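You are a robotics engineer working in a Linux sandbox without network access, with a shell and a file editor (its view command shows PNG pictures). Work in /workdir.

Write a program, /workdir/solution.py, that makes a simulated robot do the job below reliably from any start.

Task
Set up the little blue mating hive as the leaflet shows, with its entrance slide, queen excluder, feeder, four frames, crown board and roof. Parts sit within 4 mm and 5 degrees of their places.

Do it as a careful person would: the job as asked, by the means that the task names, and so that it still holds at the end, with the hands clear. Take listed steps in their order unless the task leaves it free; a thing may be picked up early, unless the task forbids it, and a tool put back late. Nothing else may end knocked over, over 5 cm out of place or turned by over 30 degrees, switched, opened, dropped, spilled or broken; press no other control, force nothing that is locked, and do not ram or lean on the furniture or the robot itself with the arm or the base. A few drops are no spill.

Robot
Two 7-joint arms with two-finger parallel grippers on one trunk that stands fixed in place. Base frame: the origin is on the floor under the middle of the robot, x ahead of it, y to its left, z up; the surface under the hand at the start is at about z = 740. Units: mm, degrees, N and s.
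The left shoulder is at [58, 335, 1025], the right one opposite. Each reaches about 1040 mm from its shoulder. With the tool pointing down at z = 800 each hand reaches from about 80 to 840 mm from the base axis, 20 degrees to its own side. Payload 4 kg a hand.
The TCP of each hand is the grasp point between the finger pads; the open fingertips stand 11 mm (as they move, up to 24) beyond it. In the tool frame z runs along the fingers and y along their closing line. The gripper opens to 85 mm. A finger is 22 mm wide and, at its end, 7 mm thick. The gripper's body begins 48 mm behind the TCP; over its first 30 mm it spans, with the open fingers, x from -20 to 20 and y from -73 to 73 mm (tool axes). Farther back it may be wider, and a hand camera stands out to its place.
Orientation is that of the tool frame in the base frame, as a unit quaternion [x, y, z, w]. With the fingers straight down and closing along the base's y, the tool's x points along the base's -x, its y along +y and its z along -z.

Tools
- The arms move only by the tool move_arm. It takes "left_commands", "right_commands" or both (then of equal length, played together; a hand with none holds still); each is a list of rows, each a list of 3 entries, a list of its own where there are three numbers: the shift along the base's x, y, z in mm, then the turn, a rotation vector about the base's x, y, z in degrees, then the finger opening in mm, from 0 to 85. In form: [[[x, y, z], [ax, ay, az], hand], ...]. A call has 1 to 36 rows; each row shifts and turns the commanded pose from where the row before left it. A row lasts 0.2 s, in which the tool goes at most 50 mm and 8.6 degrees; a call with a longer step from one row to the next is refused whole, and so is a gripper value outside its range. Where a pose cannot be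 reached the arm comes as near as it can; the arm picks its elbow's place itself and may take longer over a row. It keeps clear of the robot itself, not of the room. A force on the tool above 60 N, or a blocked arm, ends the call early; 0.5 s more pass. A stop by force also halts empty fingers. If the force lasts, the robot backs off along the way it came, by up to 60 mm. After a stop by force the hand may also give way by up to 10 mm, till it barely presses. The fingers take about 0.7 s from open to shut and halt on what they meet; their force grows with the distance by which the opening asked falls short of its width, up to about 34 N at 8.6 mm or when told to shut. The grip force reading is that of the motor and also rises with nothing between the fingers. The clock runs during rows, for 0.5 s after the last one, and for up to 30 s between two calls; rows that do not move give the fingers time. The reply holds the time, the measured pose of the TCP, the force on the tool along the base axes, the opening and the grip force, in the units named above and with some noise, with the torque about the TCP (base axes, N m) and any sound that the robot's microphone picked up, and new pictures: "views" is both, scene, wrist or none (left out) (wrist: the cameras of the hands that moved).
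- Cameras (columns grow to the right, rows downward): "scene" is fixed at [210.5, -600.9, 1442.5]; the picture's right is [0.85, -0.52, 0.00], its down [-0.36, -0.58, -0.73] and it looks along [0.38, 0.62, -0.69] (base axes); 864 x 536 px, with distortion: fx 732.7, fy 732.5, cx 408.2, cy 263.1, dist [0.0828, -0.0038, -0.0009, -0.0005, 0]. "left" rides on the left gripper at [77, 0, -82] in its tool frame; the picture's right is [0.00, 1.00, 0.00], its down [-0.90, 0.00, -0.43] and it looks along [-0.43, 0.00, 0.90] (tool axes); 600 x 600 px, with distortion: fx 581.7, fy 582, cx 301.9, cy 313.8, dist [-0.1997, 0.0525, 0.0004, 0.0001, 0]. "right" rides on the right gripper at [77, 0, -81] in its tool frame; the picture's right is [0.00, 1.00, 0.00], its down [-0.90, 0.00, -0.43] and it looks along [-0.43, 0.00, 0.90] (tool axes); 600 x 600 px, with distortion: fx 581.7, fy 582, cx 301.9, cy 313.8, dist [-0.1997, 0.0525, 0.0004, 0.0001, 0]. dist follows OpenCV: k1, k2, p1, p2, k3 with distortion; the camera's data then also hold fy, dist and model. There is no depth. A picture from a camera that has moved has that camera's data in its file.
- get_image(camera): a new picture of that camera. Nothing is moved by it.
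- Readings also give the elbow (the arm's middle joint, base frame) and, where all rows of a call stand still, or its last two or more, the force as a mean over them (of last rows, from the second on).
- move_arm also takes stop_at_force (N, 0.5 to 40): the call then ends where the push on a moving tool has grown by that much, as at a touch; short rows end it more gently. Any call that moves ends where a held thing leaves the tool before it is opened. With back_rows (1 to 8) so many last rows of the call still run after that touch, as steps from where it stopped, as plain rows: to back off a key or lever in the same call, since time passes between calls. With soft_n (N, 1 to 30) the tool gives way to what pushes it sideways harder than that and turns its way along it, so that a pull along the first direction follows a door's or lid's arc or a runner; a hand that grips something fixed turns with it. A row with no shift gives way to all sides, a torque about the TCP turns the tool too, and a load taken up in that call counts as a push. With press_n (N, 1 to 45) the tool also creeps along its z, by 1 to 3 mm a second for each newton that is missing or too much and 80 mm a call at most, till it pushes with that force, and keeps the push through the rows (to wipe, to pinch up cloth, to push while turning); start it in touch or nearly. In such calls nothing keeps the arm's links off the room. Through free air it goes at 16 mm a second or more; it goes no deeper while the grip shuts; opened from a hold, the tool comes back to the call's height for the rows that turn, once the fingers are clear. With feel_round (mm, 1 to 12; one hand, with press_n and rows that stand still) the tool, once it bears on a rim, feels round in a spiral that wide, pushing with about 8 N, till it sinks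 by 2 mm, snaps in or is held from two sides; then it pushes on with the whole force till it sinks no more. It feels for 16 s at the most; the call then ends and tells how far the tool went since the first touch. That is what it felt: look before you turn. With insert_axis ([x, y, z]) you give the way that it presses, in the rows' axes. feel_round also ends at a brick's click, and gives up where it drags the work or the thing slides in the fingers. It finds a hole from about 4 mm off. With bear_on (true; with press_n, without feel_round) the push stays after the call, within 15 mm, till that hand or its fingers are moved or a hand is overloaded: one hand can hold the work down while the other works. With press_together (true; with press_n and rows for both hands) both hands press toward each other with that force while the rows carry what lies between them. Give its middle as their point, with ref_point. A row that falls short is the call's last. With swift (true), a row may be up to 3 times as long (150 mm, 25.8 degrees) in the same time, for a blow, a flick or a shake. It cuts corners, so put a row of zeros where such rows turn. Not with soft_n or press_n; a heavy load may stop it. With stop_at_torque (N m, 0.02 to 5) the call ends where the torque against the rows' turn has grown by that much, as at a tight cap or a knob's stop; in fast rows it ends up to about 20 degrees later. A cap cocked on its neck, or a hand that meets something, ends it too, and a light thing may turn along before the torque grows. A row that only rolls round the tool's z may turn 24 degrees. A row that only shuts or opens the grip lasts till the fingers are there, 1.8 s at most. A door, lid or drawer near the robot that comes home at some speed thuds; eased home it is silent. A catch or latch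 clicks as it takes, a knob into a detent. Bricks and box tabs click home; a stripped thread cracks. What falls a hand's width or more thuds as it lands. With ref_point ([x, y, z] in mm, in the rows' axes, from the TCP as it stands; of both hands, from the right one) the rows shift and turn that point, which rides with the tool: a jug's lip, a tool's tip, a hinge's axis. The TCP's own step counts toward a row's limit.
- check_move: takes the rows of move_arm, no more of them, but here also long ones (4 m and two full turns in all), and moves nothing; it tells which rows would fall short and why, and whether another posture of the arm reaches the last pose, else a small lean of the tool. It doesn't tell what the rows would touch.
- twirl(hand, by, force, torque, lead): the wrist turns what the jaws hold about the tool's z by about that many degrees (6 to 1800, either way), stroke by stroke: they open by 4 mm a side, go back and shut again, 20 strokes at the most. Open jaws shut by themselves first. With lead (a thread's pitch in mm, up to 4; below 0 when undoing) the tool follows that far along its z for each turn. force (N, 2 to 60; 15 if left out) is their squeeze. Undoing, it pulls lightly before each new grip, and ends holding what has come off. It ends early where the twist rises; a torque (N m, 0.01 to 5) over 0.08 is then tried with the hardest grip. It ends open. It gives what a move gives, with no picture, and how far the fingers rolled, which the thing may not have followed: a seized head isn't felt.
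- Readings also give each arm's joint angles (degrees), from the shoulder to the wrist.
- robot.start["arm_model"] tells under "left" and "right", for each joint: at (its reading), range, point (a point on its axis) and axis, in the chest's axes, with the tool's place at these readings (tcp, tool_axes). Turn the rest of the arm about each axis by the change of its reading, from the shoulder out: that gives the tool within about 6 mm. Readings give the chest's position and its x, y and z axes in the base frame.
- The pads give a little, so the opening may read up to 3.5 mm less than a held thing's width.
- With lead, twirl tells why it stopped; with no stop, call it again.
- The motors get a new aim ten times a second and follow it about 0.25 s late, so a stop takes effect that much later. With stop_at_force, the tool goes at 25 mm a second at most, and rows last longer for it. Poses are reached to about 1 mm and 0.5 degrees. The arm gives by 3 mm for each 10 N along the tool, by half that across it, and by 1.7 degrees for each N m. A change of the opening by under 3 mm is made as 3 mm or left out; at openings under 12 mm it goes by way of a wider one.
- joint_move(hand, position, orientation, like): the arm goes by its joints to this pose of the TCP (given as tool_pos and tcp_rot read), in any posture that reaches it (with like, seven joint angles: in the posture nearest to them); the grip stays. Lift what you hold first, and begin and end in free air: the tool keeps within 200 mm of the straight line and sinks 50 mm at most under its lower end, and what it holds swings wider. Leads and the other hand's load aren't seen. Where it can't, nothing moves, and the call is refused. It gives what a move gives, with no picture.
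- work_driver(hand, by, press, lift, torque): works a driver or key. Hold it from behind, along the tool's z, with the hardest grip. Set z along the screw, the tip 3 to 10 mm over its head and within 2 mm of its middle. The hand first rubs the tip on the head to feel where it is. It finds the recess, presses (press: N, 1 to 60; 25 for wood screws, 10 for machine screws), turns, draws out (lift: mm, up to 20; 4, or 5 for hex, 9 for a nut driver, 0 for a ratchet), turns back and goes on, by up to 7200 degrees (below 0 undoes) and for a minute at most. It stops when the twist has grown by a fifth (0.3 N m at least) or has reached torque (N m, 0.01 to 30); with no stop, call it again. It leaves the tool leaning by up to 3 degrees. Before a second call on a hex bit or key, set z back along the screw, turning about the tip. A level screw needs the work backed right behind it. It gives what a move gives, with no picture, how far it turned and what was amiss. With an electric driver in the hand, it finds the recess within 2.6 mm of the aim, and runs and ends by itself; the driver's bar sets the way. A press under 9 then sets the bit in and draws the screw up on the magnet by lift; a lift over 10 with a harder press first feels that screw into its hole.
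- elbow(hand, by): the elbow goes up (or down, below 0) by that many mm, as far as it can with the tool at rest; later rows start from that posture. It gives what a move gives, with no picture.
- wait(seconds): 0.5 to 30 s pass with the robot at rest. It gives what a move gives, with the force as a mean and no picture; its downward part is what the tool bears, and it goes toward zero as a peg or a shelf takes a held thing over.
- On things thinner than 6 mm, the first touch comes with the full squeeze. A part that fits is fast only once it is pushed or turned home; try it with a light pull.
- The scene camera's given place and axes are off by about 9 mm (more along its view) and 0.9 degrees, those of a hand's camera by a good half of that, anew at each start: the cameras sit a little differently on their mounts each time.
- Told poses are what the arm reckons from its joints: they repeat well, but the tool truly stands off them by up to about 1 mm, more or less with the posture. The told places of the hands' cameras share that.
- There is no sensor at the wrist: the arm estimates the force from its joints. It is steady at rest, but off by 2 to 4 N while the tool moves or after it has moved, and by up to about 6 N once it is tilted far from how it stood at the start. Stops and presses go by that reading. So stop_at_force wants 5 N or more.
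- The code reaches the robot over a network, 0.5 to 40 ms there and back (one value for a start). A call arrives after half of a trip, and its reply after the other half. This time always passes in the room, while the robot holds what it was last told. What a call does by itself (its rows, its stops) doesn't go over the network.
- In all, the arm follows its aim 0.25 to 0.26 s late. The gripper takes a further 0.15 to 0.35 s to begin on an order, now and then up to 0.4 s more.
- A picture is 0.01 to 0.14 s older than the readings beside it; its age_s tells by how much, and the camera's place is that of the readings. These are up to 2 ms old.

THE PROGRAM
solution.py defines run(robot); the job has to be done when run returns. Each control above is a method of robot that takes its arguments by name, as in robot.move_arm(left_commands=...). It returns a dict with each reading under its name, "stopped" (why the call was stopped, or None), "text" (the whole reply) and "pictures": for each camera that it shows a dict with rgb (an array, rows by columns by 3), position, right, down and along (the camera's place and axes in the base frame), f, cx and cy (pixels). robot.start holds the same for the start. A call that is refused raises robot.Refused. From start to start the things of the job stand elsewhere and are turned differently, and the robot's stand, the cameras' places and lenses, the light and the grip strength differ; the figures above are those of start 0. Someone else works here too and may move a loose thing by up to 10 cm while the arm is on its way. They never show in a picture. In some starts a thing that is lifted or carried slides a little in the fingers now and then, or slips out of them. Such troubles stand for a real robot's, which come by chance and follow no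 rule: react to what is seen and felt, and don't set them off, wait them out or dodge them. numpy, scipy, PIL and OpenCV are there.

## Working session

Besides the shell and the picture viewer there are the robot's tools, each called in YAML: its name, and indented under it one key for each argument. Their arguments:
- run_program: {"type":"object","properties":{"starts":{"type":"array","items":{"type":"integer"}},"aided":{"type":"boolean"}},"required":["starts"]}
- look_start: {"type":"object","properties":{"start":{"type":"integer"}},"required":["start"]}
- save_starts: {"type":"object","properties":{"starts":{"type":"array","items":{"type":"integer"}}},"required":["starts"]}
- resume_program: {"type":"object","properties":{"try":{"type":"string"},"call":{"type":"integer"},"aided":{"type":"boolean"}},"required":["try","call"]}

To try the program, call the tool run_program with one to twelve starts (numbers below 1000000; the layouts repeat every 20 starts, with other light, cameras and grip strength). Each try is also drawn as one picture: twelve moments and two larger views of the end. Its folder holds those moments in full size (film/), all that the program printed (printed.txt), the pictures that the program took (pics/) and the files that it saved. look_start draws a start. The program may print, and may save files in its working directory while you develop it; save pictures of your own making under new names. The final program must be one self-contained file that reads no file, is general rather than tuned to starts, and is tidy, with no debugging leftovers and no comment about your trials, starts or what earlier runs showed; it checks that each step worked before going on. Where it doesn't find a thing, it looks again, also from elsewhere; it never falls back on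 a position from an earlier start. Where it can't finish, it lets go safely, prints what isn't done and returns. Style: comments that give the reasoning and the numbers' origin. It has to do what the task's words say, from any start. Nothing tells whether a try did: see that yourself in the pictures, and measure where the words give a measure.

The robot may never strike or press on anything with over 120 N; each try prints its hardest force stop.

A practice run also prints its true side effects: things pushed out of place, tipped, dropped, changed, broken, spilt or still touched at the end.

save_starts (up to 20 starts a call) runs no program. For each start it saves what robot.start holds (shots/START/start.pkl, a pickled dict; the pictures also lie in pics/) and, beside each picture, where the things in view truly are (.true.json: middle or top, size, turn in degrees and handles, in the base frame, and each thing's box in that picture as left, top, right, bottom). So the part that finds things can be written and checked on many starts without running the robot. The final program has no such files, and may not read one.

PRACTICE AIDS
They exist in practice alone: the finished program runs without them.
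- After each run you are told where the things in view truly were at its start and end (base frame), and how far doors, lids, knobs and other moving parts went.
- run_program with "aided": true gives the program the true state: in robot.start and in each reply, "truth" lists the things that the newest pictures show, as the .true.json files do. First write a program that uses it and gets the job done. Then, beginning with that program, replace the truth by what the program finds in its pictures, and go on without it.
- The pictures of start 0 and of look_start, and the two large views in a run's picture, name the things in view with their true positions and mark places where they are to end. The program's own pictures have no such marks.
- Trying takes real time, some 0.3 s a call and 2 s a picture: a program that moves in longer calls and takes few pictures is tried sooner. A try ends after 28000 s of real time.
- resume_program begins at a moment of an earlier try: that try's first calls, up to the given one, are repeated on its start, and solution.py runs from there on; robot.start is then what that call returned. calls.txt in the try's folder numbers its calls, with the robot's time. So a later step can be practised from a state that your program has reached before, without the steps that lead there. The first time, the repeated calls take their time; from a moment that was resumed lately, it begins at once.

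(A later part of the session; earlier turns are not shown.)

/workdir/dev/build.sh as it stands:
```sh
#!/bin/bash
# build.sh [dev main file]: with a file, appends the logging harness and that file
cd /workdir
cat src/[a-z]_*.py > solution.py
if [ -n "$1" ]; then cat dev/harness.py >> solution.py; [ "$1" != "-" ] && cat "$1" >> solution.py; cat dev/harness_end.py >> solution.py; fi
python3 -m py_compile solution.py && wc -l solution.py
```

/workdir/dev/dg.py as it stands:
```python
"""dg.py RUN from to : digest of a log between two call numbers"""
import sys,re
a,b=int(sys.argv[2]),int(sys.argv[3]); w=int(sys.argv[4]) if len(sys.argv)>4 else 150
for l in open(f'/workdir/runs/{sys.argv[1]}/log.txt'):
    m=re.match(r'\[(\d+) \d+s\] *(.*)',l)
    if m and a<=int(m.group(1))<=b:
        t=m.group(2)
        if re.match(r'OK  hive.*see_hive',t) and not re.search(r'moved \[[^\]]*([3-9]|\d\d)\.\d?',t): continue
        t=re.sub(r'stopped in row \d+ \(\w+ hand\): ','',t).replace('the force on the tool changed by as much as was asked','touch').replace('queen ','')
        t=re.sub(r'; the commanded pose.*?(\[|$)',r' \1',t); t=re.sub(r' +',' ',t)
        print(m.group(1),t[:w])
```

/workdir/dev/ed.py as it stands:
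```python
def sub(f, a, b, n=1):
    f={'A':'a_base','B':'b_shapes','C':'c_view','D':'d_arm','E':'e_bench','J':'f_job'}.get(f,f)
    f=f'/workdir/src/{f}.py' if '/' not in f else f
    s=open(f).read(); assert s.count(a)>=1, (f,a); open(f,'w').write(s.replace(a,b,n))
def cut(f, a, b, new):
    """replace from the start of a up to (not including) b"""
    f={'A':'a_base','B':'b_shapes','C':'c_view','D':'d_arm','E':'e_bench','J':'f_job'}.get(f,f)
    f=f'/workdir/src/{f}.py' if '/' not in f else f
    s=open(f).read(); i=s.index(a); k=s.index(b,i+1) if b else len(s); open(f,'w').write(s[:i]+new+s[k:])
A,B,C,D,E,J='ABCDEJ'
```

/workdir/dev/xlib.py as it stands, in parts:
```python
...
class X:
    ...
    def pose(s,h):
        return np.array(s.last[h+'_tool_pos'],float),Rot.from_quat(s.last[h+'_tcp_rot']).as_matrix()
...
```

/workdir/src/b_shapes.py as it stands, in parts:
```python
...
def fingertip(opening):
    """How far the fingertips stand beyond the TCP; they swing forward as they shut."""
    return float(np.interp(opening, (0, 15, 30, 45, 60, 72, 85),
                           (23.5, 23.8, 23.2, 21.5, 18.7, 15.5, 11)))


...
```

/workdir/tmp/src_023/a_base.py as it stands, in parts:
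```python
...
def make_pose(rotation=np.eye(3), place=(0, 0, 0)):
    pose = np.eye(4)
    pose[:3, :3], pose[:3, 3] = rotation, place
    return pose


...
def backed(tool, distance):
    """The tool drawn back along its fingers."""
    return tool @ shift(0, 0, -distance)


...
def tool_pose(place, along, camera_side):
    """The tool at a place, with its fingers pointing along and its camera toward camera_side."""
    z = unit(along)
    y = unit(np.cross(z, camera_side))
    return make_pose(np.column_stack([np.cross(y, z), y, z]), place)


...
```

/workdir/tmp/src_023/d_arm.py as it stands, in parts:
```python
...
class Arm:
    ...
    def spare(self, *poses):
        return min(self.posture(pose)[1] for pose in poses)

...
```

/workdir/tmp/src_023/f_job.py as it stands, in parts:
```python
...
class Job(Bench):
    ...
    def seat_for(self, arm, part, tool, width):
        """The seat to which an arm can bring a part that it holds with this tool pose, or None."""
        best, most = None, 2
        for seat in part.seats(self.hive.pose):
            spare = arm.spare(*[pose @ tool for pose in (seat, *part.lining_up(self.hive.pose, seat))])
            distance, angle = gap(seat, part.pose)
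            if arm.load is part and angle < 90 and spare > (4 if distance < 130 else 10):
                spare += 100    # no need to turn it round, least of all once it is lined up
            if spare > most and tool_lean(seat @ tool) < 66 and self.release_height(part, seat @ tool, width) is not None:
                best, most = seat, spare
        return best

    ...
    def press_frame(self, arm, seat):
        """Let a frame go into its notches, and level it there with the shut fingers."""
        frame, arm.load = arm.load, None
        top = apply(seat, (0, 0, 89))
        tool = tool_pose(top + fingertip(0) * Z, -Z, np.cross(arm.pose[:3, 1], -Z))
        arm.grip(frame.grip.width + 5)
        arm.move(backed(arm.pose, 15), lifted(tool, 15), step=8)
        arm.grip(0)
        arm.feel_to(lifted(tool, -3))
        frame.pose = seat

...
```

run_program:
  starts: [52,54,55,56,57,58,59,60,63,67,70,61]

```text
start 52: the program ran to its end; ended at 864 s after 468 calls; force stops 0; side effects: none; picture: runs/025_start52/film.png
truly, at the start (base frame, mm): mating hive middle [654.0, 94.0, 801.0], turned 74.0 degrees; entrance slide middle [430.0, -302.0, 752.0], turned 47.0 degrees; queen excluder middle [595.0, -310.0, 796.0], turned -94.0 degrees; fondant feeder middle [484.0, -73.0, 796.0], turned 122.0 degrees; foundation frame middle [609.0, -99.0, 792.0], turned -94.0 degrees; foundation frame middle [605.0, -149.0, 792.0], turned -94.0 degrees; foundation frame middle [602.0, -199.0, 792.0], turned -94.0 degrees; foundation frame middle [599.0, -249.0, 792.0], turned -94.0 degrees; crown board middle [455.0, 380.0, 759.0], turned -91.0 degrees; hive roof middle [612.0, 376.0, 781.0], turned -91.0 degrees; mating hive fittings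 board middle [537.0, -200.0, 758.0], turned -94.0 degrees; mating hive parts board middle [540.0, 378.0, 744.0], turned -91.0 degrees
truly, at the end (base frame, mm): mating hive middle [595.0, 98.0, 801.0], turned -90.0 degrees; hive roof middle [606.0, 97.0, 871.0], turned -90.0 degrees; mating hive parts board middle [540.0, 378.0, 744.0], turned -91.0 degrees; mating hive fittings board middle [537.0, -200.0, 758.0], turned -94.0 degrees
Trying again: the right arm cannot reach the seat of the frame
Trying again: the frame cannot be passed to the other hand
Trying again: the frame cannot be passed to the other hand
Trying again: lifting the roof failed: stopped in row 4 (left hand): the held thing left the tool; the command
The hive is set up.

start 54: the program ran to its end; ended at 630 s after 382 calls; force stops 0; side effects: none; picture: runs/025_start54/film.png
truly, at the start (base frame, mm): mating hive middle [659.0, 20.0, 801.0], turned -3.0 degrees; entrance slide middle [547.0, -323.0, 752.0], turned 49.0 degrees; queen excluder middle [648.0, -420.0, 796.0], turned -92.0 degrees; fondant feeder middle [512.0, -198.0, 796.0], turned 24.0 degrees; foundation frame middle [655.0, -209.0, 792.0], turned -92.0 degrees; foundation frame middle [653.0, -259.0, 792.0], turned -92.0 degrees; foundation frame middle [652.0, -309.0, 792.0], turned -92.0 degrees; foundation frame middle [650.0, -359.0, 792.0], turned -92.0 degrees; crown board middle [511.0, 299.0, 759.0], turned -97.0 degrees; hive roof middle [667.0, 278.0, 781.0], turned -97.0 degrees; mating hive fittings board middle [587.0, -312.0, 758.0], turned -92.0 degrees; mating hive parts board middle [595.0, 288.0, 744.0], turned -97.0 degrees
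truly, at the end (base frame, mm): mating hive middle [617.0, -2.0, 801.0], turned -90.0 degrees; entrance slide middle [559.0, 43.0, 787.0], turned -90.0 degrees; hive roof middle [629.0, -3.0, 871.0], turned -90.0 degrees; mating hive fittings board middle [587.0, -311.0, 758.0], turned -92.0 degrees; mating hive parts board middle [595.0, 288.0, 744.0], turned -97.0 degrees
The frame did not go home: None
The hive is set up.

start 55: the program ran to its end; ended at 652 s after 381 calls; force stops 0; side effects: none; picture: runs/025_start55/film.png
truly, at the start (base frame, mm): mating hive middle [531.0, 90.0, 801.0], turned -103.0 degrees; entrance slide middle [354.0, -214.0, 752.0], turned -123.0 degrees; queen excluder middle [515.0, -328.0, 796.0], turned -89.0 degrees; fondant feeder middle [349.0, -109.0, 796.0], turned -157.0 degrees; foundation frame middle [511.0, -117.0, 792.0], turned -89.0 degrees; foundation frame middle [512.0, -167.0, 792.0], turned -89.0 degrees; foundation frame middle [513.0, -217.0, 792.0], turned -89.0 degrees; foundation frame middle [514.0, -267.0, 792.0], turned -89.0 degrees; crown board middle [367.0, 392.0, 759.0], turned -90.0 degrees; hive roof middle [524.0, 391.0, 781.0], turned -90.0 degrees; mating hive parts board middle [452.0, 391.0, 744.0], turned -90.0 degrees; mating hive fittings board middle [448.0, -223.0, 758.0], turned -89.0 degrees; mating hive leaflet middle [781.0, -27.0, 873.0], turned -102.0 degrees
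truly, at the end (base frame, mm): mating hive middle [475.0, 46.0, 801.0], turned -90.0 degrees; hive roof middle [486.0, 44.0, 871.0], turned -90.0 degrees; mating hive parts board middle [452.0, 391.0, 744.0], turned -90.0 degrees; mating hive fittings board middle [448.0, -223.0, 758.0], turned -89.0 degrees
Trying again: the hive is not where it was
The hive is set up.

start 56: the program ran to its end; ended at 620 s after 373 calls; force stops 0; side effects: none; picture: runs/025_start56/film.png
truly, at the start (base frame, mm): mating hive middle [424.0, 38.0, 801.0], turned 53.0 degrees; entrance slide middle [415.0, -384.0, 750.0], turned 169.0 degrees; queen excluder middle [510.0, -371.0, 796.0], turned -90.0 degrees; fondant feeder middle [386.0, -211.0, 796.0], turned -19.0 degrees; foundation frame middle [510.0, -160.0, 792.0], turned -90.0 degrees; foundation frame middle [510.0, -210.0, 792.0], turned -90.0 degrees; foundation frame middle [510.0, -260.0, 792.0], turned -90.0 degrees; foundation frame middle [510.0, -310.0, 792.0], turned -90.0 degrees; crown board middle [346.0, 311.0, 759.0], turned 73.0 degrees; hive roof middle [517.0, 325.0, 781.0], turned -90.0 degrees; mating hive fittings board middle [445.0, -265.0, 758.0], turned -90.0 degrees; mating hive parts board middle [445.0, 325.0, 744.0], turned -90.0 degrees; mating hive leaflet middle [761.0, 83.0, 873.0], turned -91.0 degrees
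truly, at the end (base frame, mm): mating hive middle [474.0, 22.0, 801.0], turned -90.0 degrees; entrance slide middle [416.0, 67.0, 787.0], turned -90.0 degrees; hive roof middle [485.0, 21.0, 871.0], turned -90.0 degrees; mating hive parts board middle [445.0, 325.0, 744.0], turned -90.0 degrees; mating hive fittings board middle [445.0, -265.0, 758.0], turned -90.0 degrees
The hive is set up.

start 57: the program ran to its end; ended at 576 s after 343 calls; force stops 0; side effects: none; picture: runs/025_start57/film.png
truly, at the start (base frame, mm): mating hive middle [439.0, 86.0, 801.0], turned -95.0 degrees; entrance slide middle [350.0, -275.0, 769.0], turned -45.0 degrees; queen excluder middle [480.0, -324.0, 796.0], turned -89.0 degrees; fondant feeder middle [352.0, -101.0, 796.0], turned -63.0 degrees; foundation frame middle [477.0, -113.0, 792.0], turned -89.0 degrees; foundation frame middle [478.0, -163.0, 792.0], turned -89.0 degrees; foundation frame middle [478.0, -213.0, 792.0], turned -89.0 degrees; foundation frame middle [479.0, -263.0, 792.0], turned -89.0 degrees; crown board middle [364.0, 387.0, 759.0], turned -89.0 degrees; hive roof middle [521.0, 391.0, 781.0], turned -89.0 degrees; mating hive fittings board middle [413.0, -219.0, 758.0], turned -89.0 degrees; mating hive parts board middle [449.0, 389.0, 744.0], turned -89.0 degrees
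truly, at the end (base frame, mm): mating hive middle [440.0, 89.0, 801.0], turned -95.0 degrees; entrance slide middle [387.0, 139.0, 787.0], turned -95.0 degrees; hive roof middle [451.0, 87.0, 871.0], turned -95.0 degrees; mating hive parts board middle [449.0, 389.0, 744.0], turned -89.0 degrees; mating hive fittings board middle [413.0, -219.0, 758.0], turned -89.0 degrees
The hive is set up.

start 58: the program ran to its end; ended at 618 s after 365 calls; force stops 0; side effects: none; picture: runs/025_start58/film.png
truly, at the start (base frame, mm): mating hive middle [461.0, -39.0, 801.0], turned -15.0 degrees; entrance slide middle [451.0, -443.0, 749.0], turned 149.0 degrees; queen excluder middle [551.0, -413.0, 796.0], turned -95.0 degrees; fondant feeder middle [473.0, -208.0, 796.0], turned 170.0 degrees; foundation frame middle [569.0, -203.0, 792.0], turned -95.0 degrees; foundation frame middle [564.0, -252.0, 792.0], turned -95.0 degrees; foundation frame middle [560.0, -302.0, 792.0], turned -95.0 degrees; foundation frame middle [556.0, -352.0, 792.0], turned -95.0 degrees; crown board middle [418.0, 281.0, 759.0], turned -95.0 degrees; hive roof middle [575.0, 268.0, 781.0], turned -95.0 degrees; mating hive fittings board middle [495.0, -302.0, 758.0], turned -95.0 degrees; mating hive parts board middle [503.0, 274.0, 744.0], turned -95.0 degrees; mating hive leaflet middle [820.0, 76.0, 873.0], turned -98.0 degrees
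truly, at the end (base frame, mm): hive roof middle [533.0, -5.0, 871.0], turned -90.0 degrees; mating hive fittings board middle [495.0, -302.0, 758.0], turned -95.0 degrees; mating hive parts board middle [503.0, 274.0, 744.0], turned -95.0 degrees
The hive is set up.

start 59: the program ran to its end; ended at 621 s after 368 calls; force stops 0; side effects: none; picture: runs/025_start59/film.png
truly, at the start (base frame, mm): mating hive middle [603.0, 105.0, 801.0], turned 151.0 degrees; entrance slide middle [513.0, -219.0, 752.0], turned 23.0 degrees; queen excluder middle [675.0, -323.0, 796.0], turned -89.0 degrees; fondant feeder middle [521.0, -95.0, 796.0], turned 40.0 degrees; foundation frame middle [670.0, -112.0, 792.0], turned -89.0 degrees; foundation frame middle [671.0, -162.0, 792.0], turned -89.0 degrees; foundation frame middle [672.0, -212.0, 792.0], turned -89.0 degrees; foundation frame middle [673.0, -262.0, 792.0], turned -89.0 degrees; crown board middle [515.0, 382.0, 759.0], turned -90.0 degrees; hive roof middle [659.0, 396.0, 781.0], turned -89.0 degrees; mating hive fittings board middle [607.0, -219.0, 758.0], turned -89.0 degrees; mating hive parts board middle [587.0, 396.0, 744.0], turned -89.0 degrees
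truly, at the end (base frame, mm): mating hive middle [573.0, 109.0, 801.0], turned -90.0 degrees; entrance slide middle [515.0, 155.0, 787.0], turned -90.0 degrees; hive roof middle [584.0, 109.0, 871.0], turned -90.0 degrees; mating hive parts board middle [587.0, 396.0, 744.0], turned -89.0 degrees; mating hive fittings board middle [607.0, -219.0, 758.0], turned -89.0 degrees
The hive is set up.

start 60: the program ran to its end; ended at 783 s after 447 calls; force stops 0; side effects: none; picture: runs/025_start60/film.png
truly, at the start (base frame, mm): mating hive middle [614.0, 82.0, 801.0], turned 98.0 degrees; entrance slide middle [524.0, -292.0, 752.0], turned -16.0 degrees; queen excluder middle [625.0, -321.0, 796.0], turned -88.0 degrees; fondant feeder middle [468.0, -94.0, 796.0], turned -174.0 degrees; foundation frame middle [616.0, -110.0, 792.0], turned -88.0 degrees; foundation frame middle [618.0, -160.0, 792.0], turned -88.0 degrees; foundation frame middle [620.0, -209.0, 792.0], turned -88.0 degrees; foundation frame middle [622.0, -259.0, 792.0], turned -88.0 degrees; crown board middle [449.0, 395.0, 759.0], turned -93.0 degrees; hive roof middle [606.0, 386.0, 781.0], turned -93.0 degrees; mating hive parts board middle [534.0, 390.0, 744.0], turned -93.0 degrees; mating hive fittings board middle [556.0, -217.0, 758.0], turned -88.0 degrees
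truly, at the end (base frame, mm): mating hive middle [574.0, 86.0, 801.0], turned -90.0 degrees; entrance slide middle [516.0, 132.0, 787.0], turned -90.0 degrees; hive roof middle [586.0, 85.0, 871.0], turned -89.0 degrees; mating hive parts board middle [534.0, 390.0, 744.0], turned -93.0 degrees; mating hive fittings board middle [556.0, -217.0, 758.0], turned -88.0 degrees
The hive is set up.

start 63: the program ran to its end; ended at 619 s after 373 calls; force stops 0; side effects: none; picture: runs/025_start63/film.png
truly, at the start (base frame, mm): mating hive middle [526.0, 26.0, 801.0], turned 162.0 degrees; entrance slide middle [446.0, -264.0, 752.0], turned 32.0 degrees; queen excluder middle [546.0, -380.0, 796.0], turned -94.0 degrees; fondant feeder middle [396.0, -172.0, 796.0], turned 73.0 degrees; foundation frame middle [561.0, -169.0, 792.0], turned -94.0 degrees; foundation frame middle [557.0, -219.0, 792.0], turned -94.0 degrees; foundation frame middle [554.0, -269.0, 792.0], turned -94.0 degrees; foundation frame middle [551.0, -319.0, 792.0], turned -94.0 degrees; crown board middle [412.0, 330.0, 759.0], turned -83.0 degrees; hive roof middle [568.0, 348.0, 781.0], turned -83.0 degrees; mating hive fittings board middle [489.0, -269.0, 758.0], turned -94.0 degrees; mating hive parts board middle [496.0, 340.0, 744.0], turned -83.0 degrees
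truly, at the end (base frame, mm): mating hive middle [518.0, 17.0, 801.0], turned -90.0 degrees; entrance slide middle [461.0, 62.0, 787.0], turned -90.0 degrees; hive roof middle [530.0, 16.0, 871.0], turned -90.0 degrees; mating hive parts board middle [496.0, 340.0, 744.0], turned -83.0 degrees; mating hive fittings board middle [489.0, -270.0, 758.0], turned -94.0 degrees
The hive is set up.

start 67: the program ran to its end; ended at 609 s after 374 calls; force stops 0; side effects: none; picture: runs/025_start67/film.png
truly, at the start (base frame, mm): mating hive middle [513.0, 27.0, 801.0], turned -133.0 degrees; entrance slide middle [440.0, -313.0, 761.0], turned -26.0 degrees; queen excluder middle [609.0, -364.0, 796.0], turned -87.0 degrees; fondant feeder middle [497.0, -219.0, 796.0], turned 13.0 degrees; foundation frame middle [597.0, -155.0, 792.0], turned -87.0 degrees; foundation frame middle [600.0, -205.0, 792.0], turned -87.0 degrees; foundation frame middle [603.0, -255.0, 792.0], turned -87.0 degrees; foundation frame middle [606.0, -305.0, 792.0], turned -87.0 degrees; crown board middle [465.0, 346.0, 759.0], turned -100.0 degrees; hive roof middle [619.0, 318.0, 781.0], turned -100.0 degrees; mating hive fittings board middle [538.0, -264.0, 758.0], turned -87.0 degrees; mating hive parts board middle [548.0, 331.0, 744.0], turned -100.0 degrees
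truly, at the end (base frame, mm): mating hive middle [567.0, 15.0, 801.0], turned -90.0 degrees; entrance slide middle [510.0, 61.0, 787.0], turned -90.0 degrees; hive roof middle [578.0, 14.0, 871.0], turned -90.0 degrees; mating hive parts board middle [548.0, 331.0, 744.0], turned -100.0 degrees; mating hive fittings board middle [538.0, -264.0, 758.0], turned -87.0 degrees
The hive is set up.

start 70: the program ran to its end; ended at 721 s after 414 calls; force stops 0; side effects: none; picture: runs/025_start70/film.png
truly, at the start (base frame, mm): mating hive middle [592.0, -39.0, 801.0], turned -96.0 degrees; entrance slide middle [624.0, -463.0, 749.0], turned -166.0 degrees; queen excluder middle [723.0, -421.0, 796.0], turned -88.0 degrees; fondant feeder middle [565.0, -256.0, 796.0], turned -51.0 degrees; foundation frame middle [715.0, -210.0, 792.0], turned -88.0 degrees; foundation frame middle [717.0, -260.0, 792.0], turned -88.0 degrees; foundation frame middle [719.0, -310.0, 792.0], turned -88.0 degrees; foundation frame middle [721.0, -360.0, 792.0], turned -88.0 degrees; crown board middle [562.0, 248.0, 759.0], turned -84.0 degrees; hive roof middle [718.0, 264.0, 781.0], turned -84.0 degrees; mating hive fittings board middle [654.0, -318.0, 758.0], turned -88.0 degrees
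truly, at the end (base frame, mm): mating hive middle [663.0, -8.0, 801.0], turned -90.0 degrees; entrance slide middle [606.0, 37.0, 787.0], turned -90.0 degrees; hive roof middle [674.0, -9.0, 871.0], turned -90.0 degrees; mating hive fittings board middle [654.0, -318.0, 758.0], turned -88.0 degrees; mating hive parts board middle [647.0, 257.0, 744.0], turned -84.0 degrees
Trying again: the right arm cannot reach the seat of the frame
Trying again: the frame cannot be passed to the other hand
Trying again: the frame cannot be passed to the other hand
The hive is set up.

start 61: the program ran to its end; ended at 646 s after 372 calls; force stops 0; side effects: none; picture: runs/025_start61/film.png
truly, at the start (base frame, mm): mating hive middle [581.0, 149.0, 801.0], turned 98.0 degrees; entrance slide middle [431.0, -289.0, 747.0], turned -79.0 degrees; queen excluder middle [623.0, -286.0, 796.0], turned -88.0 degrees; fondant feeder middle [491.0, -98.0, 796.0], turned -151.0 degrees; foundation frame middle [618.0, -75.0, 792.0], turned -88.0 degrees; foundation frame middle [619.0, -125.0, 792.0], turned -88.0 degrees; foundation frame middle [620.0, -175.0, 792.0], turned -88.0 degrees; foundation frame middle [622.0, -225.0, 792.0], turned -88.0 degrees; crown board middle [456.0, 448.0, 759.0], turned -95.0 degrees; hive roof middle [613.0, 434.0, 781.0], turned -95.0 degrees; mating hive fittings board middle [556.0, -181.0, 758.0], turned -88.0 degrees; mating hive parts board middle [541.0, 441.0, 744.0], turned -95.0 degrees
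truly, at the end (base frame, mm): mating hive middle [529.0, 108.0, 801.0], turned -91.0 degrees; entrance slide middle [472.0, 154.0, 787.0], turned -91.0 degrees; hive roof middle [541.0, 107.0, 871.0], turned -91.0 degrees; mating hive parts board middle [541.0, 441.0, 744.0], turned -95.0 degrees; mating hive fittings board middle [556.0, -181.0, 758.0], turned -88.0 degrees
The hive is set up.
```

```bash
cd /workdir && cp -r src tmp/src_025; python3 dev/ev.py 025; for s in 52 70; do n=$(grep -m1 "cannot reach the seat" runs/025_start$s/log.txt | sed 's/\[\([0-9]*\) .*/\1/'); echo == $s; python3 dev/dg.py 025_start$s $((n-30)) $((n+75)) 170 | grep -Ev '^[0-9]+ no .*spot$'; done
```

```text
== 025_start52
  slid [119 299s]     entrance slide  [ 1.2 -0.9 -3.2] [-2.  -1.2 -1.3]
   [250 507s] PRINT Trying again: the right arm cannot reach the seat of the frame
   [251 508s] PRINT Trying again: the frame cannot be passed to the other hand
   [252 509s] PRINT Trying again: the frame cannot be passed to the other hand
  slid [362 698s]     frame  [ 1.4  1.6 -3.4] [ 0.7 -0.5 -0.4]
  SLIP [424 786s] S roof dt 2 moved [ 0. -0. 29.] 0 ['fetch', 'take', '_move'] stopped in row 4 (le
   [466 850s] PRINT The hive is set up.
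== 025_start54
   [234 430s] PRINT The frame did not go home: None
   [380 616s] PRINT The hive is set up.
== 025_start55
   [41 129s] PRINT Trying again: the hive is not where it was
   [379 638s] PRINT The hive is set up.
== 025_start56
   [371 608s] PRINT The hive is set up.
== 025_start57
   [341 560s] PRINT The hive is set up.
== 025_start58
  slid [94 234s]      entrance slide  [ 0.6 -0.7  3.1] [ 1.4  0.6 -0.6]
   [363 604s] PRINT The hive is set up.
== 025_start59
   [366 610s] PRINT The hive is set up.
== 025_start60
   [445 771s] PRINT The hive is set up.
== 025_start61
  slid [168 371s]     feeder  [ 1.6  0.1 -3.3] [-0.1 -0.3 -0.2]
  slid [356 619s]     roof  [-0.1  0.  -4.4] [ 0.   0.5 -0.5]
   [370 632s] PRINT The hive is set up.
== 025_start63
   [371 607s] PRINT The hive is set up.
== 025_start67
  slid [81 214s]      entrance slide  [-4.2 -2.2  0.9] [ 1.1  0.2 -0.9]
   [372 596s] PRINT The hive is set up.
== 025_start70
  slid [96 236s]      entrance slide  [ 2.  -2.   1.3] [ 0.5  0.3 -0.5]
   [194 388s] PRINT Trying again: the right arm cannot reach the seat of the frame
   [195 389s] PRINT Trying again: the frame cannot be passed to the other hand
   [196 390s] PRINT Trying again: the frame cannot be passed to the other hand
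  slid [398 692s]     roof  [-3.6  0.1 -2.1] [-0.5 -0.  -0.5]
   [412 707s] PRINT The hive is set up.
== 52
220 OK frame (605.5 172.6 864.5 y-89.7 l0.1) 0.95/0.99 moved [-0.1 -0.3 -1.6] [ 0.1 0.2 -0. ] v50 inhand
230 STOP left touch [-0.6 -0.4 2. ] ['press_frame', 'feel_to', '_move']
234 OK frame (605.7 175.0 761.8 y-90.1 l0.6) 0.96/0.98 moved [-1.6 -0.3 0.8] [ 0.1 0.6 -0.1] v52 check_seat
234 check_seat frame SEATED=True [(array([-1.6, -0.1, 0.8]), array([ 0.1, 0.6, -0.1]))] 0.1cpu
234 choose_grip frame right grip[19] w16 at [ 0. -2. 100.6] z[0.0, 0.17, -0.98] lean 10 0.0cpu
236 OK frame (604.9 -149.7 747.2 y-93.8 l0.1) 0.93/0.96 moved [ 0. -0.3 -0. ] [ 0. -0. -0.1] v53 last_look
244 shut_on frame opening 15.9 F[-0.6 0.2 1.3] 0.0cpu
250 OK frame (605.2 140.9 866.4 y-89.8 l0.1) 0.93/0.96 moved [0.8 0. 1. ] [0.1 0.2 0. ] v55 inhand
250 PRINT Trying again: the right arm cannot reach the seat of the frame
251 meeting None 0.0cpu
251 PRINT Trying again: the frame cannot be passed to the other hand
252 meeting None 0.0cpu
252 PRINT Trying again: the frame cannot be passed to the other hand
256 STOP right touch [-1.1 -0.9 2. ] ['put_down', 'feel_to', '_move']
256 let_go frame over seat -13.2 F [-1.1 -0.9 2. ]
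263 swing_to right True 0.0cpu
267 OK frame (601.8 -200.2 746.8 y-93.8 l0.3) 0.96/0.99 moved [ 0.5 -0.2 -0.5] [-0. -0.3 -0. ] v58 take_stock
267 find frame
273 OK frame (496.3 -109.1 746.3 y-90.1 l0.1) 0.95/0.99 moved [ 0. -1.2 -1.5] [-0.5 -0.4 -0.2] v61 find
279 OK frame (497.1 -109.3 746.9 y-90.2 l0.3) 0.98/0.99 moved [0.2 0.8 0.6] [ 0.1 -0.2 -0. ] v64 confirm
279 check_seat frame SEATED=False [(array([ 251.5, -108.8, -14.1]), array([ 0.1, -0.3, -0.2]))] 0.8cpu
285 OK frame (606.1 174.8 761.3 y-89.6 l0.1) 0.80/0.94 moved [ 0.7 0.2 -0.5] [-0.1 -0.6 0.1] v67 check_seat
285 check_seat frame SEATED=True [(array([-0.8, 0. , 0.3]), array([-0. , 0. , 0.1]))] 4.6cpu
285 choose_grip frame left grip[14] w16 at [ 0. 0. 100.8] z[0.0, 0.0, -1.0] lean 0 0.0cpu
288 OK frame (497.7 -108.5 746.9 y-89.7 l0.3) 0.94/0.98 moved [-0.7 0.6 -0. ] [0. 0. 0.4] v68 last_look
296 shut_on frame opening 15.9 F[-1.9 -0.5 1.4] 0.0cpu
301 OK frame (606.9 142.9 866.3 y-89.1 l0.7) 0.96/0.99 moved [-0.7 0.4 0.1] [0. 0.6 0.4] v70 inhand
314 STOP left touch [-0.8 -0.4 1.3] ['press_frame', 'feel_to', '_move']
318 OK frame (605.5 142.8 761.9 y-90.2 l0.6) 0.95/0.98 moved [-0.5 -0.3 0.9] [ 0.1 0.6 -0.3] v72 check_seat
318 check_seat frame SEATED=True [(array([-0.4, -0.3, 0.9]), array([ 0.1, 0.6, -0.2]))] 0.1cpu
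318 choose_grip frame right grip[19] w16 at [ 0. -2. 100.6] z[0.0, 0.17, -0.98] lean 10 0.1cpu
320 OK frame (601.6 -200.0 746.8 y-93.8 l0.3) 0.93/0.98 moved [-0.1 -0.3 0.1] [-0. -0. 0.1] v73 last_look
== 70
164 OK feeder (673.6 -77.6 865.1 y90.8 l0.5) 0.90/0.75 moved [ 1.8 0.4 -1.1] [-0.2 -0.5 0.3] v38 inhand
173 let_go feeder over seat 0.1 F [-0.5 -3. 2.2]
178 OK feeder (673.1 -80.3 751.9 y89.5 l0.9) 0.91/0.49 moved [-0.9 1.5 -0.2] [ 1.1 0.2 -0.7] v40 check_seat
178 check_seat feeder SEATED=True [(array([-0.7, 0.8, -0.1]), array([ 0.9, 0.2, -0.7]))] 1.8cpu
178 choose_grip frame right grip[23] w16 at [ 0. -4. 100.1] z[0.0, 0.34, -0.94] lean 20 0.1cpu
180 OK frame (714.0 -210.9 747.1 y-87.5 l0.2) 0.94/0.96 moved [-0. 0.1 -0. ] [ 0. -0. -0.] v41 last_look
188 shut_on frame opening 15.9 F[-1.6 -1.4 0.5] 0.0cpu
194 OK frame (672.7 68.7 865.5 y-90.3 l1.1) 0.96/0.94 moved [-1.3 -0.2 0. ] [-0.1 1. -0. ] v43 inhand
194 PRINT Trying again: the right arm cannot reach the seat of the frame
195 meeting None 0.0cpu
195 PRINT Trying again: the frame cannot be passed to the other hand
196 meeting None 0.0cpu
196 PRINT Trying again: the frame cannot be passed to the other hand
200 STOP right touch [-0.2 -0.6 -1.5] ['put_down', 'feel_to', '_move']
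200 let_go frame over seat -13.8 F [-0.2 -0.6 -1.5]
209 OK frame (716.8 -261.2 746.0 y-87.5 l0.3) 0.97/0.99 moved [ 0.6 0.7 -1.1] [ 0.2 -0.4 0.1] v46 take_stock
209 find frame
215 OK frame (593.6 -228.1 746.1 y-60.1 l0.3) 0.95/0.98 moved [ 1.3 -0.5 -1.1] [ 0.2 -1.5 0.1] v49 find
221 OK frame (593.3 -228.2 746.7 y-60.1 l0.3) 0.98/0.96 moved [-0. -0.3 0.7] [-0.1 0. 0. ] v52 confirm
221 check_seat frame SEATED=False [(array([295.5, -80.8, -14.3]), array([-0.1, -0.3, 29.8]))] 0.8cpu
227 choose_grip frame right grip[7] w16 at [ 0. 4. 100.1] z[0.0, -0.34, -0.94] lean 20 0.1cpu
229 OK frame (592.7 -228.8 746.8 y-60.1 l0.3) 0.91/0.98 moved [ 0.3 -0.8 0. ] [0. 0.1 0. ] v56 last_look
237 shut_on frame opening 15.9 F[ 0.9 -3.5 0.9] 0.0cpu
241 OK frame (671.5 68.2 866.5 y89.8 l0.3) 0.96/0.92 moved [-0.3 1.3 0.5] [ 0.2 0.5 -0.2] v58 inhand
252 SHORT right [-2.2 -0.9 -1.2] [33.6, 76.9, -47.3, 1.1, 48.9, 99.7, 146.2] (array([ 32.9, 76.7, 0. , 0. , 0. , 103.3, 147.4]), np.float64(-18.0)) ['set_up', 'fit', 'set_in'
255 SHORT right [-2.9 -1.4 13. ] [32.9, 76.9, -47.7, 2.3, 48.4, 99.3, 145.9] (array([ 32.9, 78. , 0. , 0. , -0. , 102. , 147.4]), np.float64(-18.0)) ['fit', 'set_in', 'press_
257 SHORT right [ 1.8 0.4 -34.8] [33.3, 75.3, -47.3, 1.2, 48.3, 101.2, 146.4] (array([ 33.5, 72.2, 0. , 0. , 1.1, 105. , 147.2]), np.float64(-18.0)) ['fit', 'set_in', '_letgo
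259 OK frame (674.5 69.2 761.6 y89.6 l0.2) 0.93/0.80 moved [ 1.6 -0.8 0.6] [ 0.2 0. -0.6] v60 check_seat
259 check_seat frame SEATED=True [(array([ 0.2, -0.3, 0.6]), array([ 0.2, 0. , -0.4]))] 0.1cpu
259 choose_grip frame right grip[19] w16 at [ 0. -2. 100.6] z[0.0, 0.17, -0.98] lean 10 0.1cpu
261 OK frame (716.3 -261.4 746.1 y-87.5 l0.3) 0.93/0.97 moved [ 0.1 -0.6 0.1] [-0. 0. -0.] v61 last_look
269 shut_on frame opening 15.9 F[ 0.5 -1.3 -0.6] 0.0cpu
```

```bash
cd /workdir && python3 dev/dg.py 025_start54 214 256 170; grep -E "^(22[5-9]|23[0-9]|24[0-9]) " runs/025_start54/moves.txt | cut -c1-190; cat dev/t31.py; grep -h SHORT runs/025_*/log.txt | cut -c1-220
```

```text
214 OK frame (626.6 74.8 761.7 y-89.0 l0.4) 0.93/0.76 moved [-1.4 0.1 0.7] [0.2 0.3 0.3] v45 check_seat
214 check_seat frame SEATED=True [(array([ 0.3, -0.3, 0.7]), array([0.2, 0.3, 0.4]))] 2.0cpu
214 choose_grip frame right grip[19] w16 at [ 0. -2. 100.6] z[0.0, 0.17, -0.98] lean 10 0.1cpu
216 OK frame (653.1 -258.1 747.5 y-91.5 l0.2) 0.93/0.97 moved [-0.7 -0.6 -0. ] [0. 0. 0.3] v46 last_look
224 shut_on frame opening 16.1 F[-0.5 -2. 0.6] 0.0cpu
229 OK frame (626.0 43.5 865.2 y-89.3 l0.3) 0.95/0.97 moved [ 1.5 0.1 -0.1] [-0.1 -0.7 0.1] v48 inhand
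234 PRINT The frame did not go home: None
239 OK frame (625.4 44.1 864.8 y-89.7 l0.9) 0.95/0.97 moved [-0.3 -1. -0.5] [-0.5 0. -0. ] v50 inhand
256 OK frame (625.3 44.3 761.7 y-89.6 l0.2) 0.93/0.81 moved [-0.6 -1.6 0.7] [ 0. 0.2 -0.1] v52 check_seat
256 check_seat frame SEATED=True [(array([-0.6, -1.8, 0.7]), array([ 0. , 0.2, -0.2]))] 1.9cpu
256 choose_grip frame right grip[15] w16 at [ 0. 0. 100.8] z[0.0, 0.0, -1.0] lean 0 0.0cpu
225 t415.1 right [ 651.4 -257.6  879. ] J[-5, 43, -22, 80, 22, 51, -25] dJ22 F[-1.3 -1.8 -1.8] open 16.1 jaw 0 ['fetch', 'take', '_move']  
226 t420.2 right [624.1  44.2 965.9] J[29, 51, -20, 46, 22, 78, -44] dJ20 F[-2.2 -2.8  1.4] open 16.1 jaw 0 ['go', 'travel', '_move']  
227 t421.8 left [ 627.1  164.7 1033.5] J[14, 38, 23, 61, -39, 86, -82] dJ23 F[ 1.2 -0.2  1.3] open 85.3 jaw 85.0 ['go', 'travel', '_move']  
230 t422.8 right [625.5  44.4 966.7] J[29, 51, -20, 45, 22, 78, -44] dJ20 F[-1.5 -3.   1.7] open 16.1 jaw 0 ['line_up', 'settle', '_move']  
231 t423.5 right [624.4  44.1 966.6] J[29, 51, -20, 45, 22, 78, -44] dJ20 F[-0.9 -3.   0.7] open 16.1 jaw 0 ['line_up', 'settle', '_move']  
232 t424.2 right [624.5  44.2 962.7] J[29, 51, -20, 46, 22, 78, -44] dJ20 F[-0.4 -2.6  0.4] open 16.1 jaw 0 ['set_in', 'feel_to', '_move']  
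233 t428.6 right [624.3  44.2 888.7] J[28, 53, -21, 55, 24, 66, -48] dJ21 F[-1.2 -3.9 -0.2] open 16.1 jaw 0 ['set_in', 'feel_to', '_move']  
234 t430.1 right [624.7  44.2 872.7] J[28, 55, -20, 55, 24, 65, -48] dJ20 F[-2.7 -4.3  1.8] open 16.1 jaw 0 ['set_in', 'feel_to', '_move']  
235 t433.3 right [624.4  44.1 963.6] J[29, 50, -20, 47, 23, 77, -44] dJ20 F[-1.4 -3.9 -1.4] open 16.1 jaw 0 ['fit', 'set_in', '_move']  
236 t434.2 right [624.7  43.7 966.1] J[28, 51, -21, 46, 22, 78, -44] dJ21 F[-0.9 -2.7 -1.1] open 16.1 jaw 0 ['go', 'travel', '_move']  
237 t435.9 left [ 577.5  155.5 1034. ] J[24, 26, 28, 83, -38, 70, -97] dJ28 F[ 1.2 -0.5  0.6] open 85.3 jaw 85.0 ['go', 'travel', '_move']  
240 t436.9 right [625.6  44.8 967.8] J[29, 50, -20, 47, 23, 77, -44] dJ20 F[-0.4 -2.9  0.2] open 16.1 jaw 0 ['line_up', 'settle', '_move']  
241 t437.6 right [624.8  42.9 968. ] J[28, 50, -21, 47, 23, 77, -44] dJ21 F[-0.7 -2.3 -0.4] open 16.1 jaw 0 ['line_up', 'settle', '_move']  
242 t438.3 right [624.5  44.3 966.3] J[29, 50, -21, 46, 22, 78, -44] dJ21 F[-0.4 -2.5 -0.8] open 16.1 jaw 0 ['line_up', 'settle', '_move']  
243 t439.0 right [624.4  43.8 967.4] J[29, 50, -20, 47, 23, 77, -45] dJ20 F[ 0.2 -2.  -1.5] open 16.1 jaw 0 ['set_in', 'settle', '_move']  
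244 t439.7 right [624.4  43.7 967.1] J[29, 50, -20, 47, 23, 77, -44] dJ20 F[ 0.3 -1.5 -0.5] open 16.1 jaw 0 ['set_in', 'settle', '_move']  
245 t440.5 right [625.6  43.6 962.7] J[29, 50, -20, 47, 23, 76, -44] dJ20 F[ 0.7 -2.3 -0.5] open 16.1 jaw 0 ['set_in', 'feel_to', '_move']  
246 t444.8 right [625.   43.9 886.6] J[28, 53, -21, 56, 25, 66, -48] dJ21 F[-0.6 -3.4  1.1] open 16.1 jaw 0 ['set_in', 'feel_to', '_move']  
247 t446.3 right [625.6  43.7 869.6] J[28, 54, -20, 56, 25, 64, -48] dJ20 F[-1.3 -2.9  0.8] open 16.1 jaw 0 ['set_in', 'feel_to', '_move']  
248 t447.4 right [625.5  43.7 869.5] J[28, 54, -20, 56, 25, 64, -48] dJ20 F[-1.5 -2.4  0.9] open 20.8 jaw 21 ['press_frame', 'grip', '_move']  
249 t448.8 right [626.9  43.5 889.5] J[28, 62, -22, 35, 20, 85, -40] dJ22 F[ 0.4 -1.8  0.1] open 20.8 jaw 21 ['set_in', 'press_frame', '_move']  
from off import *
import sys
for s in map(int,sys.argv[1:]):
  j=job_truth(s); j.hive.pose=j.work_place(); p=j.slide; out=f'{s} hive {j.hive.pose[:2,3]} board {j.fittings_board.pose[:2,3]}:'; t=time.time()
  for k in range(4):
    c=j.choose_grip(p,4,1.5)
    if c:
        out+=f' {c[0].side} w{c[1].width} lean {tool_lean(p.pose@c[1].tool):.0f}'
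        if j.seat_for(c[0],p,c[1].tool,c[1].width) is None:
            m=j.meeting(c[0],p,c[1],j.seating_grips(c[0].other,p)); out+=f' meet {apply(m[0],SLIDE.middle)-j.hive.pose[:3,3]}'
        break
    g=next(((a,g) for a,g in j.grips_on(p,p.pose,j.arms) if j.can_pick(a,p,g,1.5)),None)
    if g:
        a=g[0]; p.grip=g[1]; p.in_hand=inv(g[1].tool); a.load=p
        def go(arm,tool): p.pose=tool@p.in_hand
        j.go=go; j.put_down=lambda arm: None; j.set_aside(a); a.load=None; p.pose=lifted(p.pose,-10)
        out+=f' aside w{g[1].width} to {apply(p.pose,SLIDE.middle)-j.fittings_board.pose[:3,3]}'; continue
    r=j.choose_push(p,False)
    if not r: out+=' no push'; break
    w=(r[2]-r[1])[:3,3]; out+=f' push {w[:2].round()}'; p.pose=shift(w-4*unit(w))@p.pose
  out+=' |'
  for part in j.parts:
    if part is not j.slide:
        r=j.choose_grip(part,4,1.5)
        out+=' None' if not r else f' {r[0].side[0]}{tool_lean(part.pose@r[1].tool):.0f}'+('H' if j.seat_for(r[0],part,r[1].tool,r[1].width) is None else '')
    part.pose=part.seats(j.hive.pose)[0]; part.seated=True
    if part is j.crown: j.hive.shape=COVERED_HIVE
  print(out,f'{time.time()-t:.0f}s',flush=True)
[308 526s] SHORT right [-0.4 -1.  -5.1] [46.7, 39.3, 15.6, 79.4, -11.5, 63.2, -28.7] (array([ 38. ,  38.6,   0. ,  78.8,  -0.5,  62.7, -37.3]), np.float64(50.664998873083036)) ['fit', 'set_in', '_letgo', 'let_go']
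[200 390s] SHORT right [-2.6 -0.2 -1. ] [45.6, 75.6, -7.8, 2.4, 10.4, 98.6, 134.5] (array([ 44.5,  76.7,   0. ,   0. ,  -0. , 103.3, 135.5]), np.float64(-18.0)) ['set_up', 'fit', 'set_in', 'press_frame']
[203 393s] SHORT right [-4.  -1.  12.7] [45.3, 76.0, -6.3, 2.3, 8.3, 98.8, 135.2] (array([ 44.5,  78.1,   0. ,   0. ,   0. , 101.9, 135.5]), np.float64(-18.0)) ['fit', 'set_in', 'press_frame', 'feel_to']
[205 396s] SHORT right [  2.3  -0.  -34.9] [45.5, 74.4, 0.5, 1.2, 1.6, 101.1, 135.4] (array([ 45.8,  72.3,   0. ,   0. ,   2.3, 104.4, 135.3]), np.float64(-18.0)) ['fit', 'set_in', '_letgo', 'let_go']
[238 443s] SHORT right [ -1.1  -0.7 -27.1] [43.2, 73.8, 27.7, 2.4, -27.6, 104.0, -42.5] (array([ 42.6,  73.2,   0. ,   0. ,  -0.3, 106.8, -43.2]), np.float64(-18.0)) ['fit', 'set_in', '_letgo', 'let_go']
[287 571s] SHORT right [  0.1   0.  -25. ] [43.4, 76.5, 28.2, 1.4, -28.1, 102.1, -42.5] (array([ 43.2,  75.6,   0. ,   0. ,   0.2, 104.3, -42.9]), np.float64(-18.0)) ['fit', 'set_in', '_letgo', 'let_go']
[288 573s] SHORT right [ -1.2  -1.3 -21.8] [43.4, 75.4, 28.3, 1.4, -28.1, 103.0, -42.5] (array([ 43.1,  74.8,   0. ,   0. ,  -0. , 105. , -42.9]), np.float64(-18.0)) ['fit', 'set_in', '_letgo', 'let_go']
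[212 436s] SHORT right [ 0.2  0.7 -5.3] [43.8, 69.2, -22.4, 17.3, 20.9, 94.7, -50.5] (array([ 46.7,  67.3,   0. ,  18.5,  -0.1,  93.9, -46.9]), np.float64(0.5302570782159464)) ['fit', 'set_in', '_letgo', 'let_go']
[252 492s] SHORT right [-2.2 -0.9 -1.2] [33.6, 76.9, -47.3, 1.1, 48.9, 99.7, 146.2] (array([ 32.9,  76.7,   0. ,   0. ,   0. , 103.3, 147.4]), np.float64(-18.0)) ['set_up', 'fit', 'set_in', 'press_frame']
[255 495s] SHORT right [-2.9 -1.4 13. ] [32.9, 76.9, -47.7, 2.3, 48.4, 99.3, 145.9] (array([ 32.9,  78. ,   0. ,   0. ,  -0. , 102. , 147.4]), np.float64(-18.0)) ['fit', 'set_in', 'press_frame', 'feel_to']
[257 497s] SHORT right [  1.8   0.4 -34.8] [33.3, 75.3, -47.3, 1.2, 48.3, 101.2, 146.4] (array([ 33.5,  72.2,   0. ,   0. ,   1.1, 105. , 147.2]), np.float64(-18.0)) ['fit', 'set_in', '_letgo', 'let_go']
[290 546s] SHORT right [ -0.3   0.4 -35. ] [30.7, 75.5, -8.2, 1.2, 8.0, 103.2, -30.4] (array([ 31. ,  73.3,   0. ,   0. ,   0. , 106.5, -30.5]), np.float64(-18.0)) ['fit', 'set_in', '_letgo', 'let_go']
```

```bash
cd /workdir/dev && python3 - <<'E'
from ed import *
sub(J,"""        best, most = None, 2
        for seat""","""        # A plan needs some reach to spare, as the part will sit a little differently in the hand.
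        best, most = None, 0 if arm.load is part else 8
        for seat""")
sub(J,"""        tool = tool_pose(top + fingertip(0) * Z, -Z, np.cross(arm.pose[:3, 1], -Z))
""","""        tool = backed(tool_pose(top, -Z, np.cross(arm.pose[:3, 1], -Z)), fingertip(0))
        if arm.spare(tool, backed(tool, 60)) < 0:
            tool = backed(make_pose(arm.pose[:3, :3], top), fingertip(0))   # a leaning hand reaches farther
""")
E
(OMP_NUM_THREADS=1 python3 t31.py 0 1 2 3 4 5 6 7 8 9 > ../tmp/o0 2>&1 &) ; OMP_NUM_THREADS=1 timeout 570 python3 t31.py 10 11 12 13 14 15 16 17 18 19 > ../tmp/o1 2>&1; sleep 20; cat ../tmp/o0 ../tmp/o1
```

```text
0 hive [585.3  76.5] board [ 556. -217.]: push [-4. 14.] push [ 0. 74.] aside w40 to [-100.    10.    11.8] left w40 lean 10 meet [ -76.7 -287.4  140. ] | r0 r0 r10 r10 r10 r0 l0 l0 44s
1 hive [541.1  99.5] board [ 556. -182.]: right w40 lean 12 meet [ -15.8 -361.5  159.6] | r0 r0 r10 r10 r0 r0 l0 l0 3s
2 hive [528. -25.] board [ 488. -315.]: right w2.2 lean 32 meet [-123.8  -98.6  183.6] | r0 r0 r0 r0 r0 r0 l10 l0 3s
3 hive [529.   15.5] board [ 489. -269.]: right w40 lean 0 meet [-134.2    8.8  175.2] | r0 r0 r0 r0 r0 r0 l10 l0 3s
4 hive [582.  -2.] board [ 542. -299.]: right w40 lean 10 meet [-121.6 -140.9  155. ] | r0 r0 r0 r0 r0 r0 l0 l0 2s
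5 hive [515.   -6.5] board [ 445. -315.]: right w40 lean 20 meet [-150.9  -71.4  165.8] | r0 r0 r0 r0 r0 r0 l10 l0 4s
6 hive [535.  -16.5] board [ 495. -315.]: right w40 lean 0 meet [ -84.9 -344.5  165.6] | r0 r0 r0 r0 r0 r0 l10 l0 2s
7 hive [578.   13.5] board [ 538. -264.]: right w2.2 lean 31 meet [-122.  -140.5  153.9] | r0 r0 r0 r0 r0 r0 l0 l0 3s
10 hive [674.2 -20.5] board [ 654. -318.]: right w40 lean 8 meet [ -83.7 -324.6  223.5] | r0 r0 r20 r10 r10 r10 l10 l20 3s
11 hive [535.  10.] board [ 495. -265.]: aside w40 to [ -60.  -190.    11.8] right w40 lean 20 meet [-129.6   14.3  181.8] | r0 r0 r0 r0 r0 r0 l10 l0 14s
12 hive [607.  99.] board [ 537. -200.]: right w40 lean 0 meet [-134.8   71.4  151.6] | r0 r0 l10 l20 r10 r10 l0 l0 5s
13 hive [570.  66.] board [ 530. -218.]: right w40 lean 10 meet [-156.5   27.5  108.8] | r0 r0 r10 r10 r0 r0 l0 l0 3s
14 hive [627.  -2.] board [ 587. -312.]: right w40 lean 0 meet [-156.6   38.4  110.8] | r0 r0 r10 r10 r0 r0 l0 l0 2s
15 hive [488.  47.] board [ 448. -223.]: right w40 lean 10 meet [ -69.5 -376.3  163.1] | r0 r0 r0 r0 r0 r0 l10 l0 4s
16 hive [485.  10.] board [ 445. -265.]: right w40 lean 27 meet [ -86.2 -365.4  265.9] | r0 r0 r0 r0 r0 r0 l10 l0 4s
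17 hive [470.  85.] board [ 413. -219.]: left w40 lean 9 meet [-103.8 -264.3  155.8] | r0 r0 r0 r0 r0 r0 l10 l0 4s
18 hive [535.  -4.] board [ 495. -302.]: right w40 lean 2 meet [-139.2   16.5  168.3] | r0 r0 r0 r0 r0 r0 l10 l0 3s
19 hive [583.3 108.5] board [ 607. -219.]: right w40 lean 0 meet [ -26.6 -351.8  160.1] | r0 r0 r20 r10 r10 r10 l0 l0 3s
```

```bash
cd /workdir && tail -2 tmp/o0; cat > dev/m_drop.py <<'E'

DROPS = {'all': 3, 'entrance slide': (0.3, 1, 40, 420), 'queen excluder': (0.25, 1, 330, 560), 'feeder': (0.3, 1, 200, 380), 'frame': (0.3, 2, 280, 520), 'crown board': (0.6, 1, 60, 450), 'roof': (0.4, 1, 150, 480)}
E
dev/build.sh dev/m_drop.py
```

```text
8 hive [579.7  82.5] board [ 581. -192.]: right w40 lean 0 meet [ -60.2 -356.1  152.2] | r0 r0 r20 r10 r10 r0 l0 l0 3s
9 hive [587.  -49.5] board [ 547. -372.]: aside w40 to [ -40.  -190.    11.8] right w40 lean 0 meet [   6.3 -208.5  191.7] | r0 r0 r0 r0 r0 r0 l0 l0 7s
2096 solution.py
```

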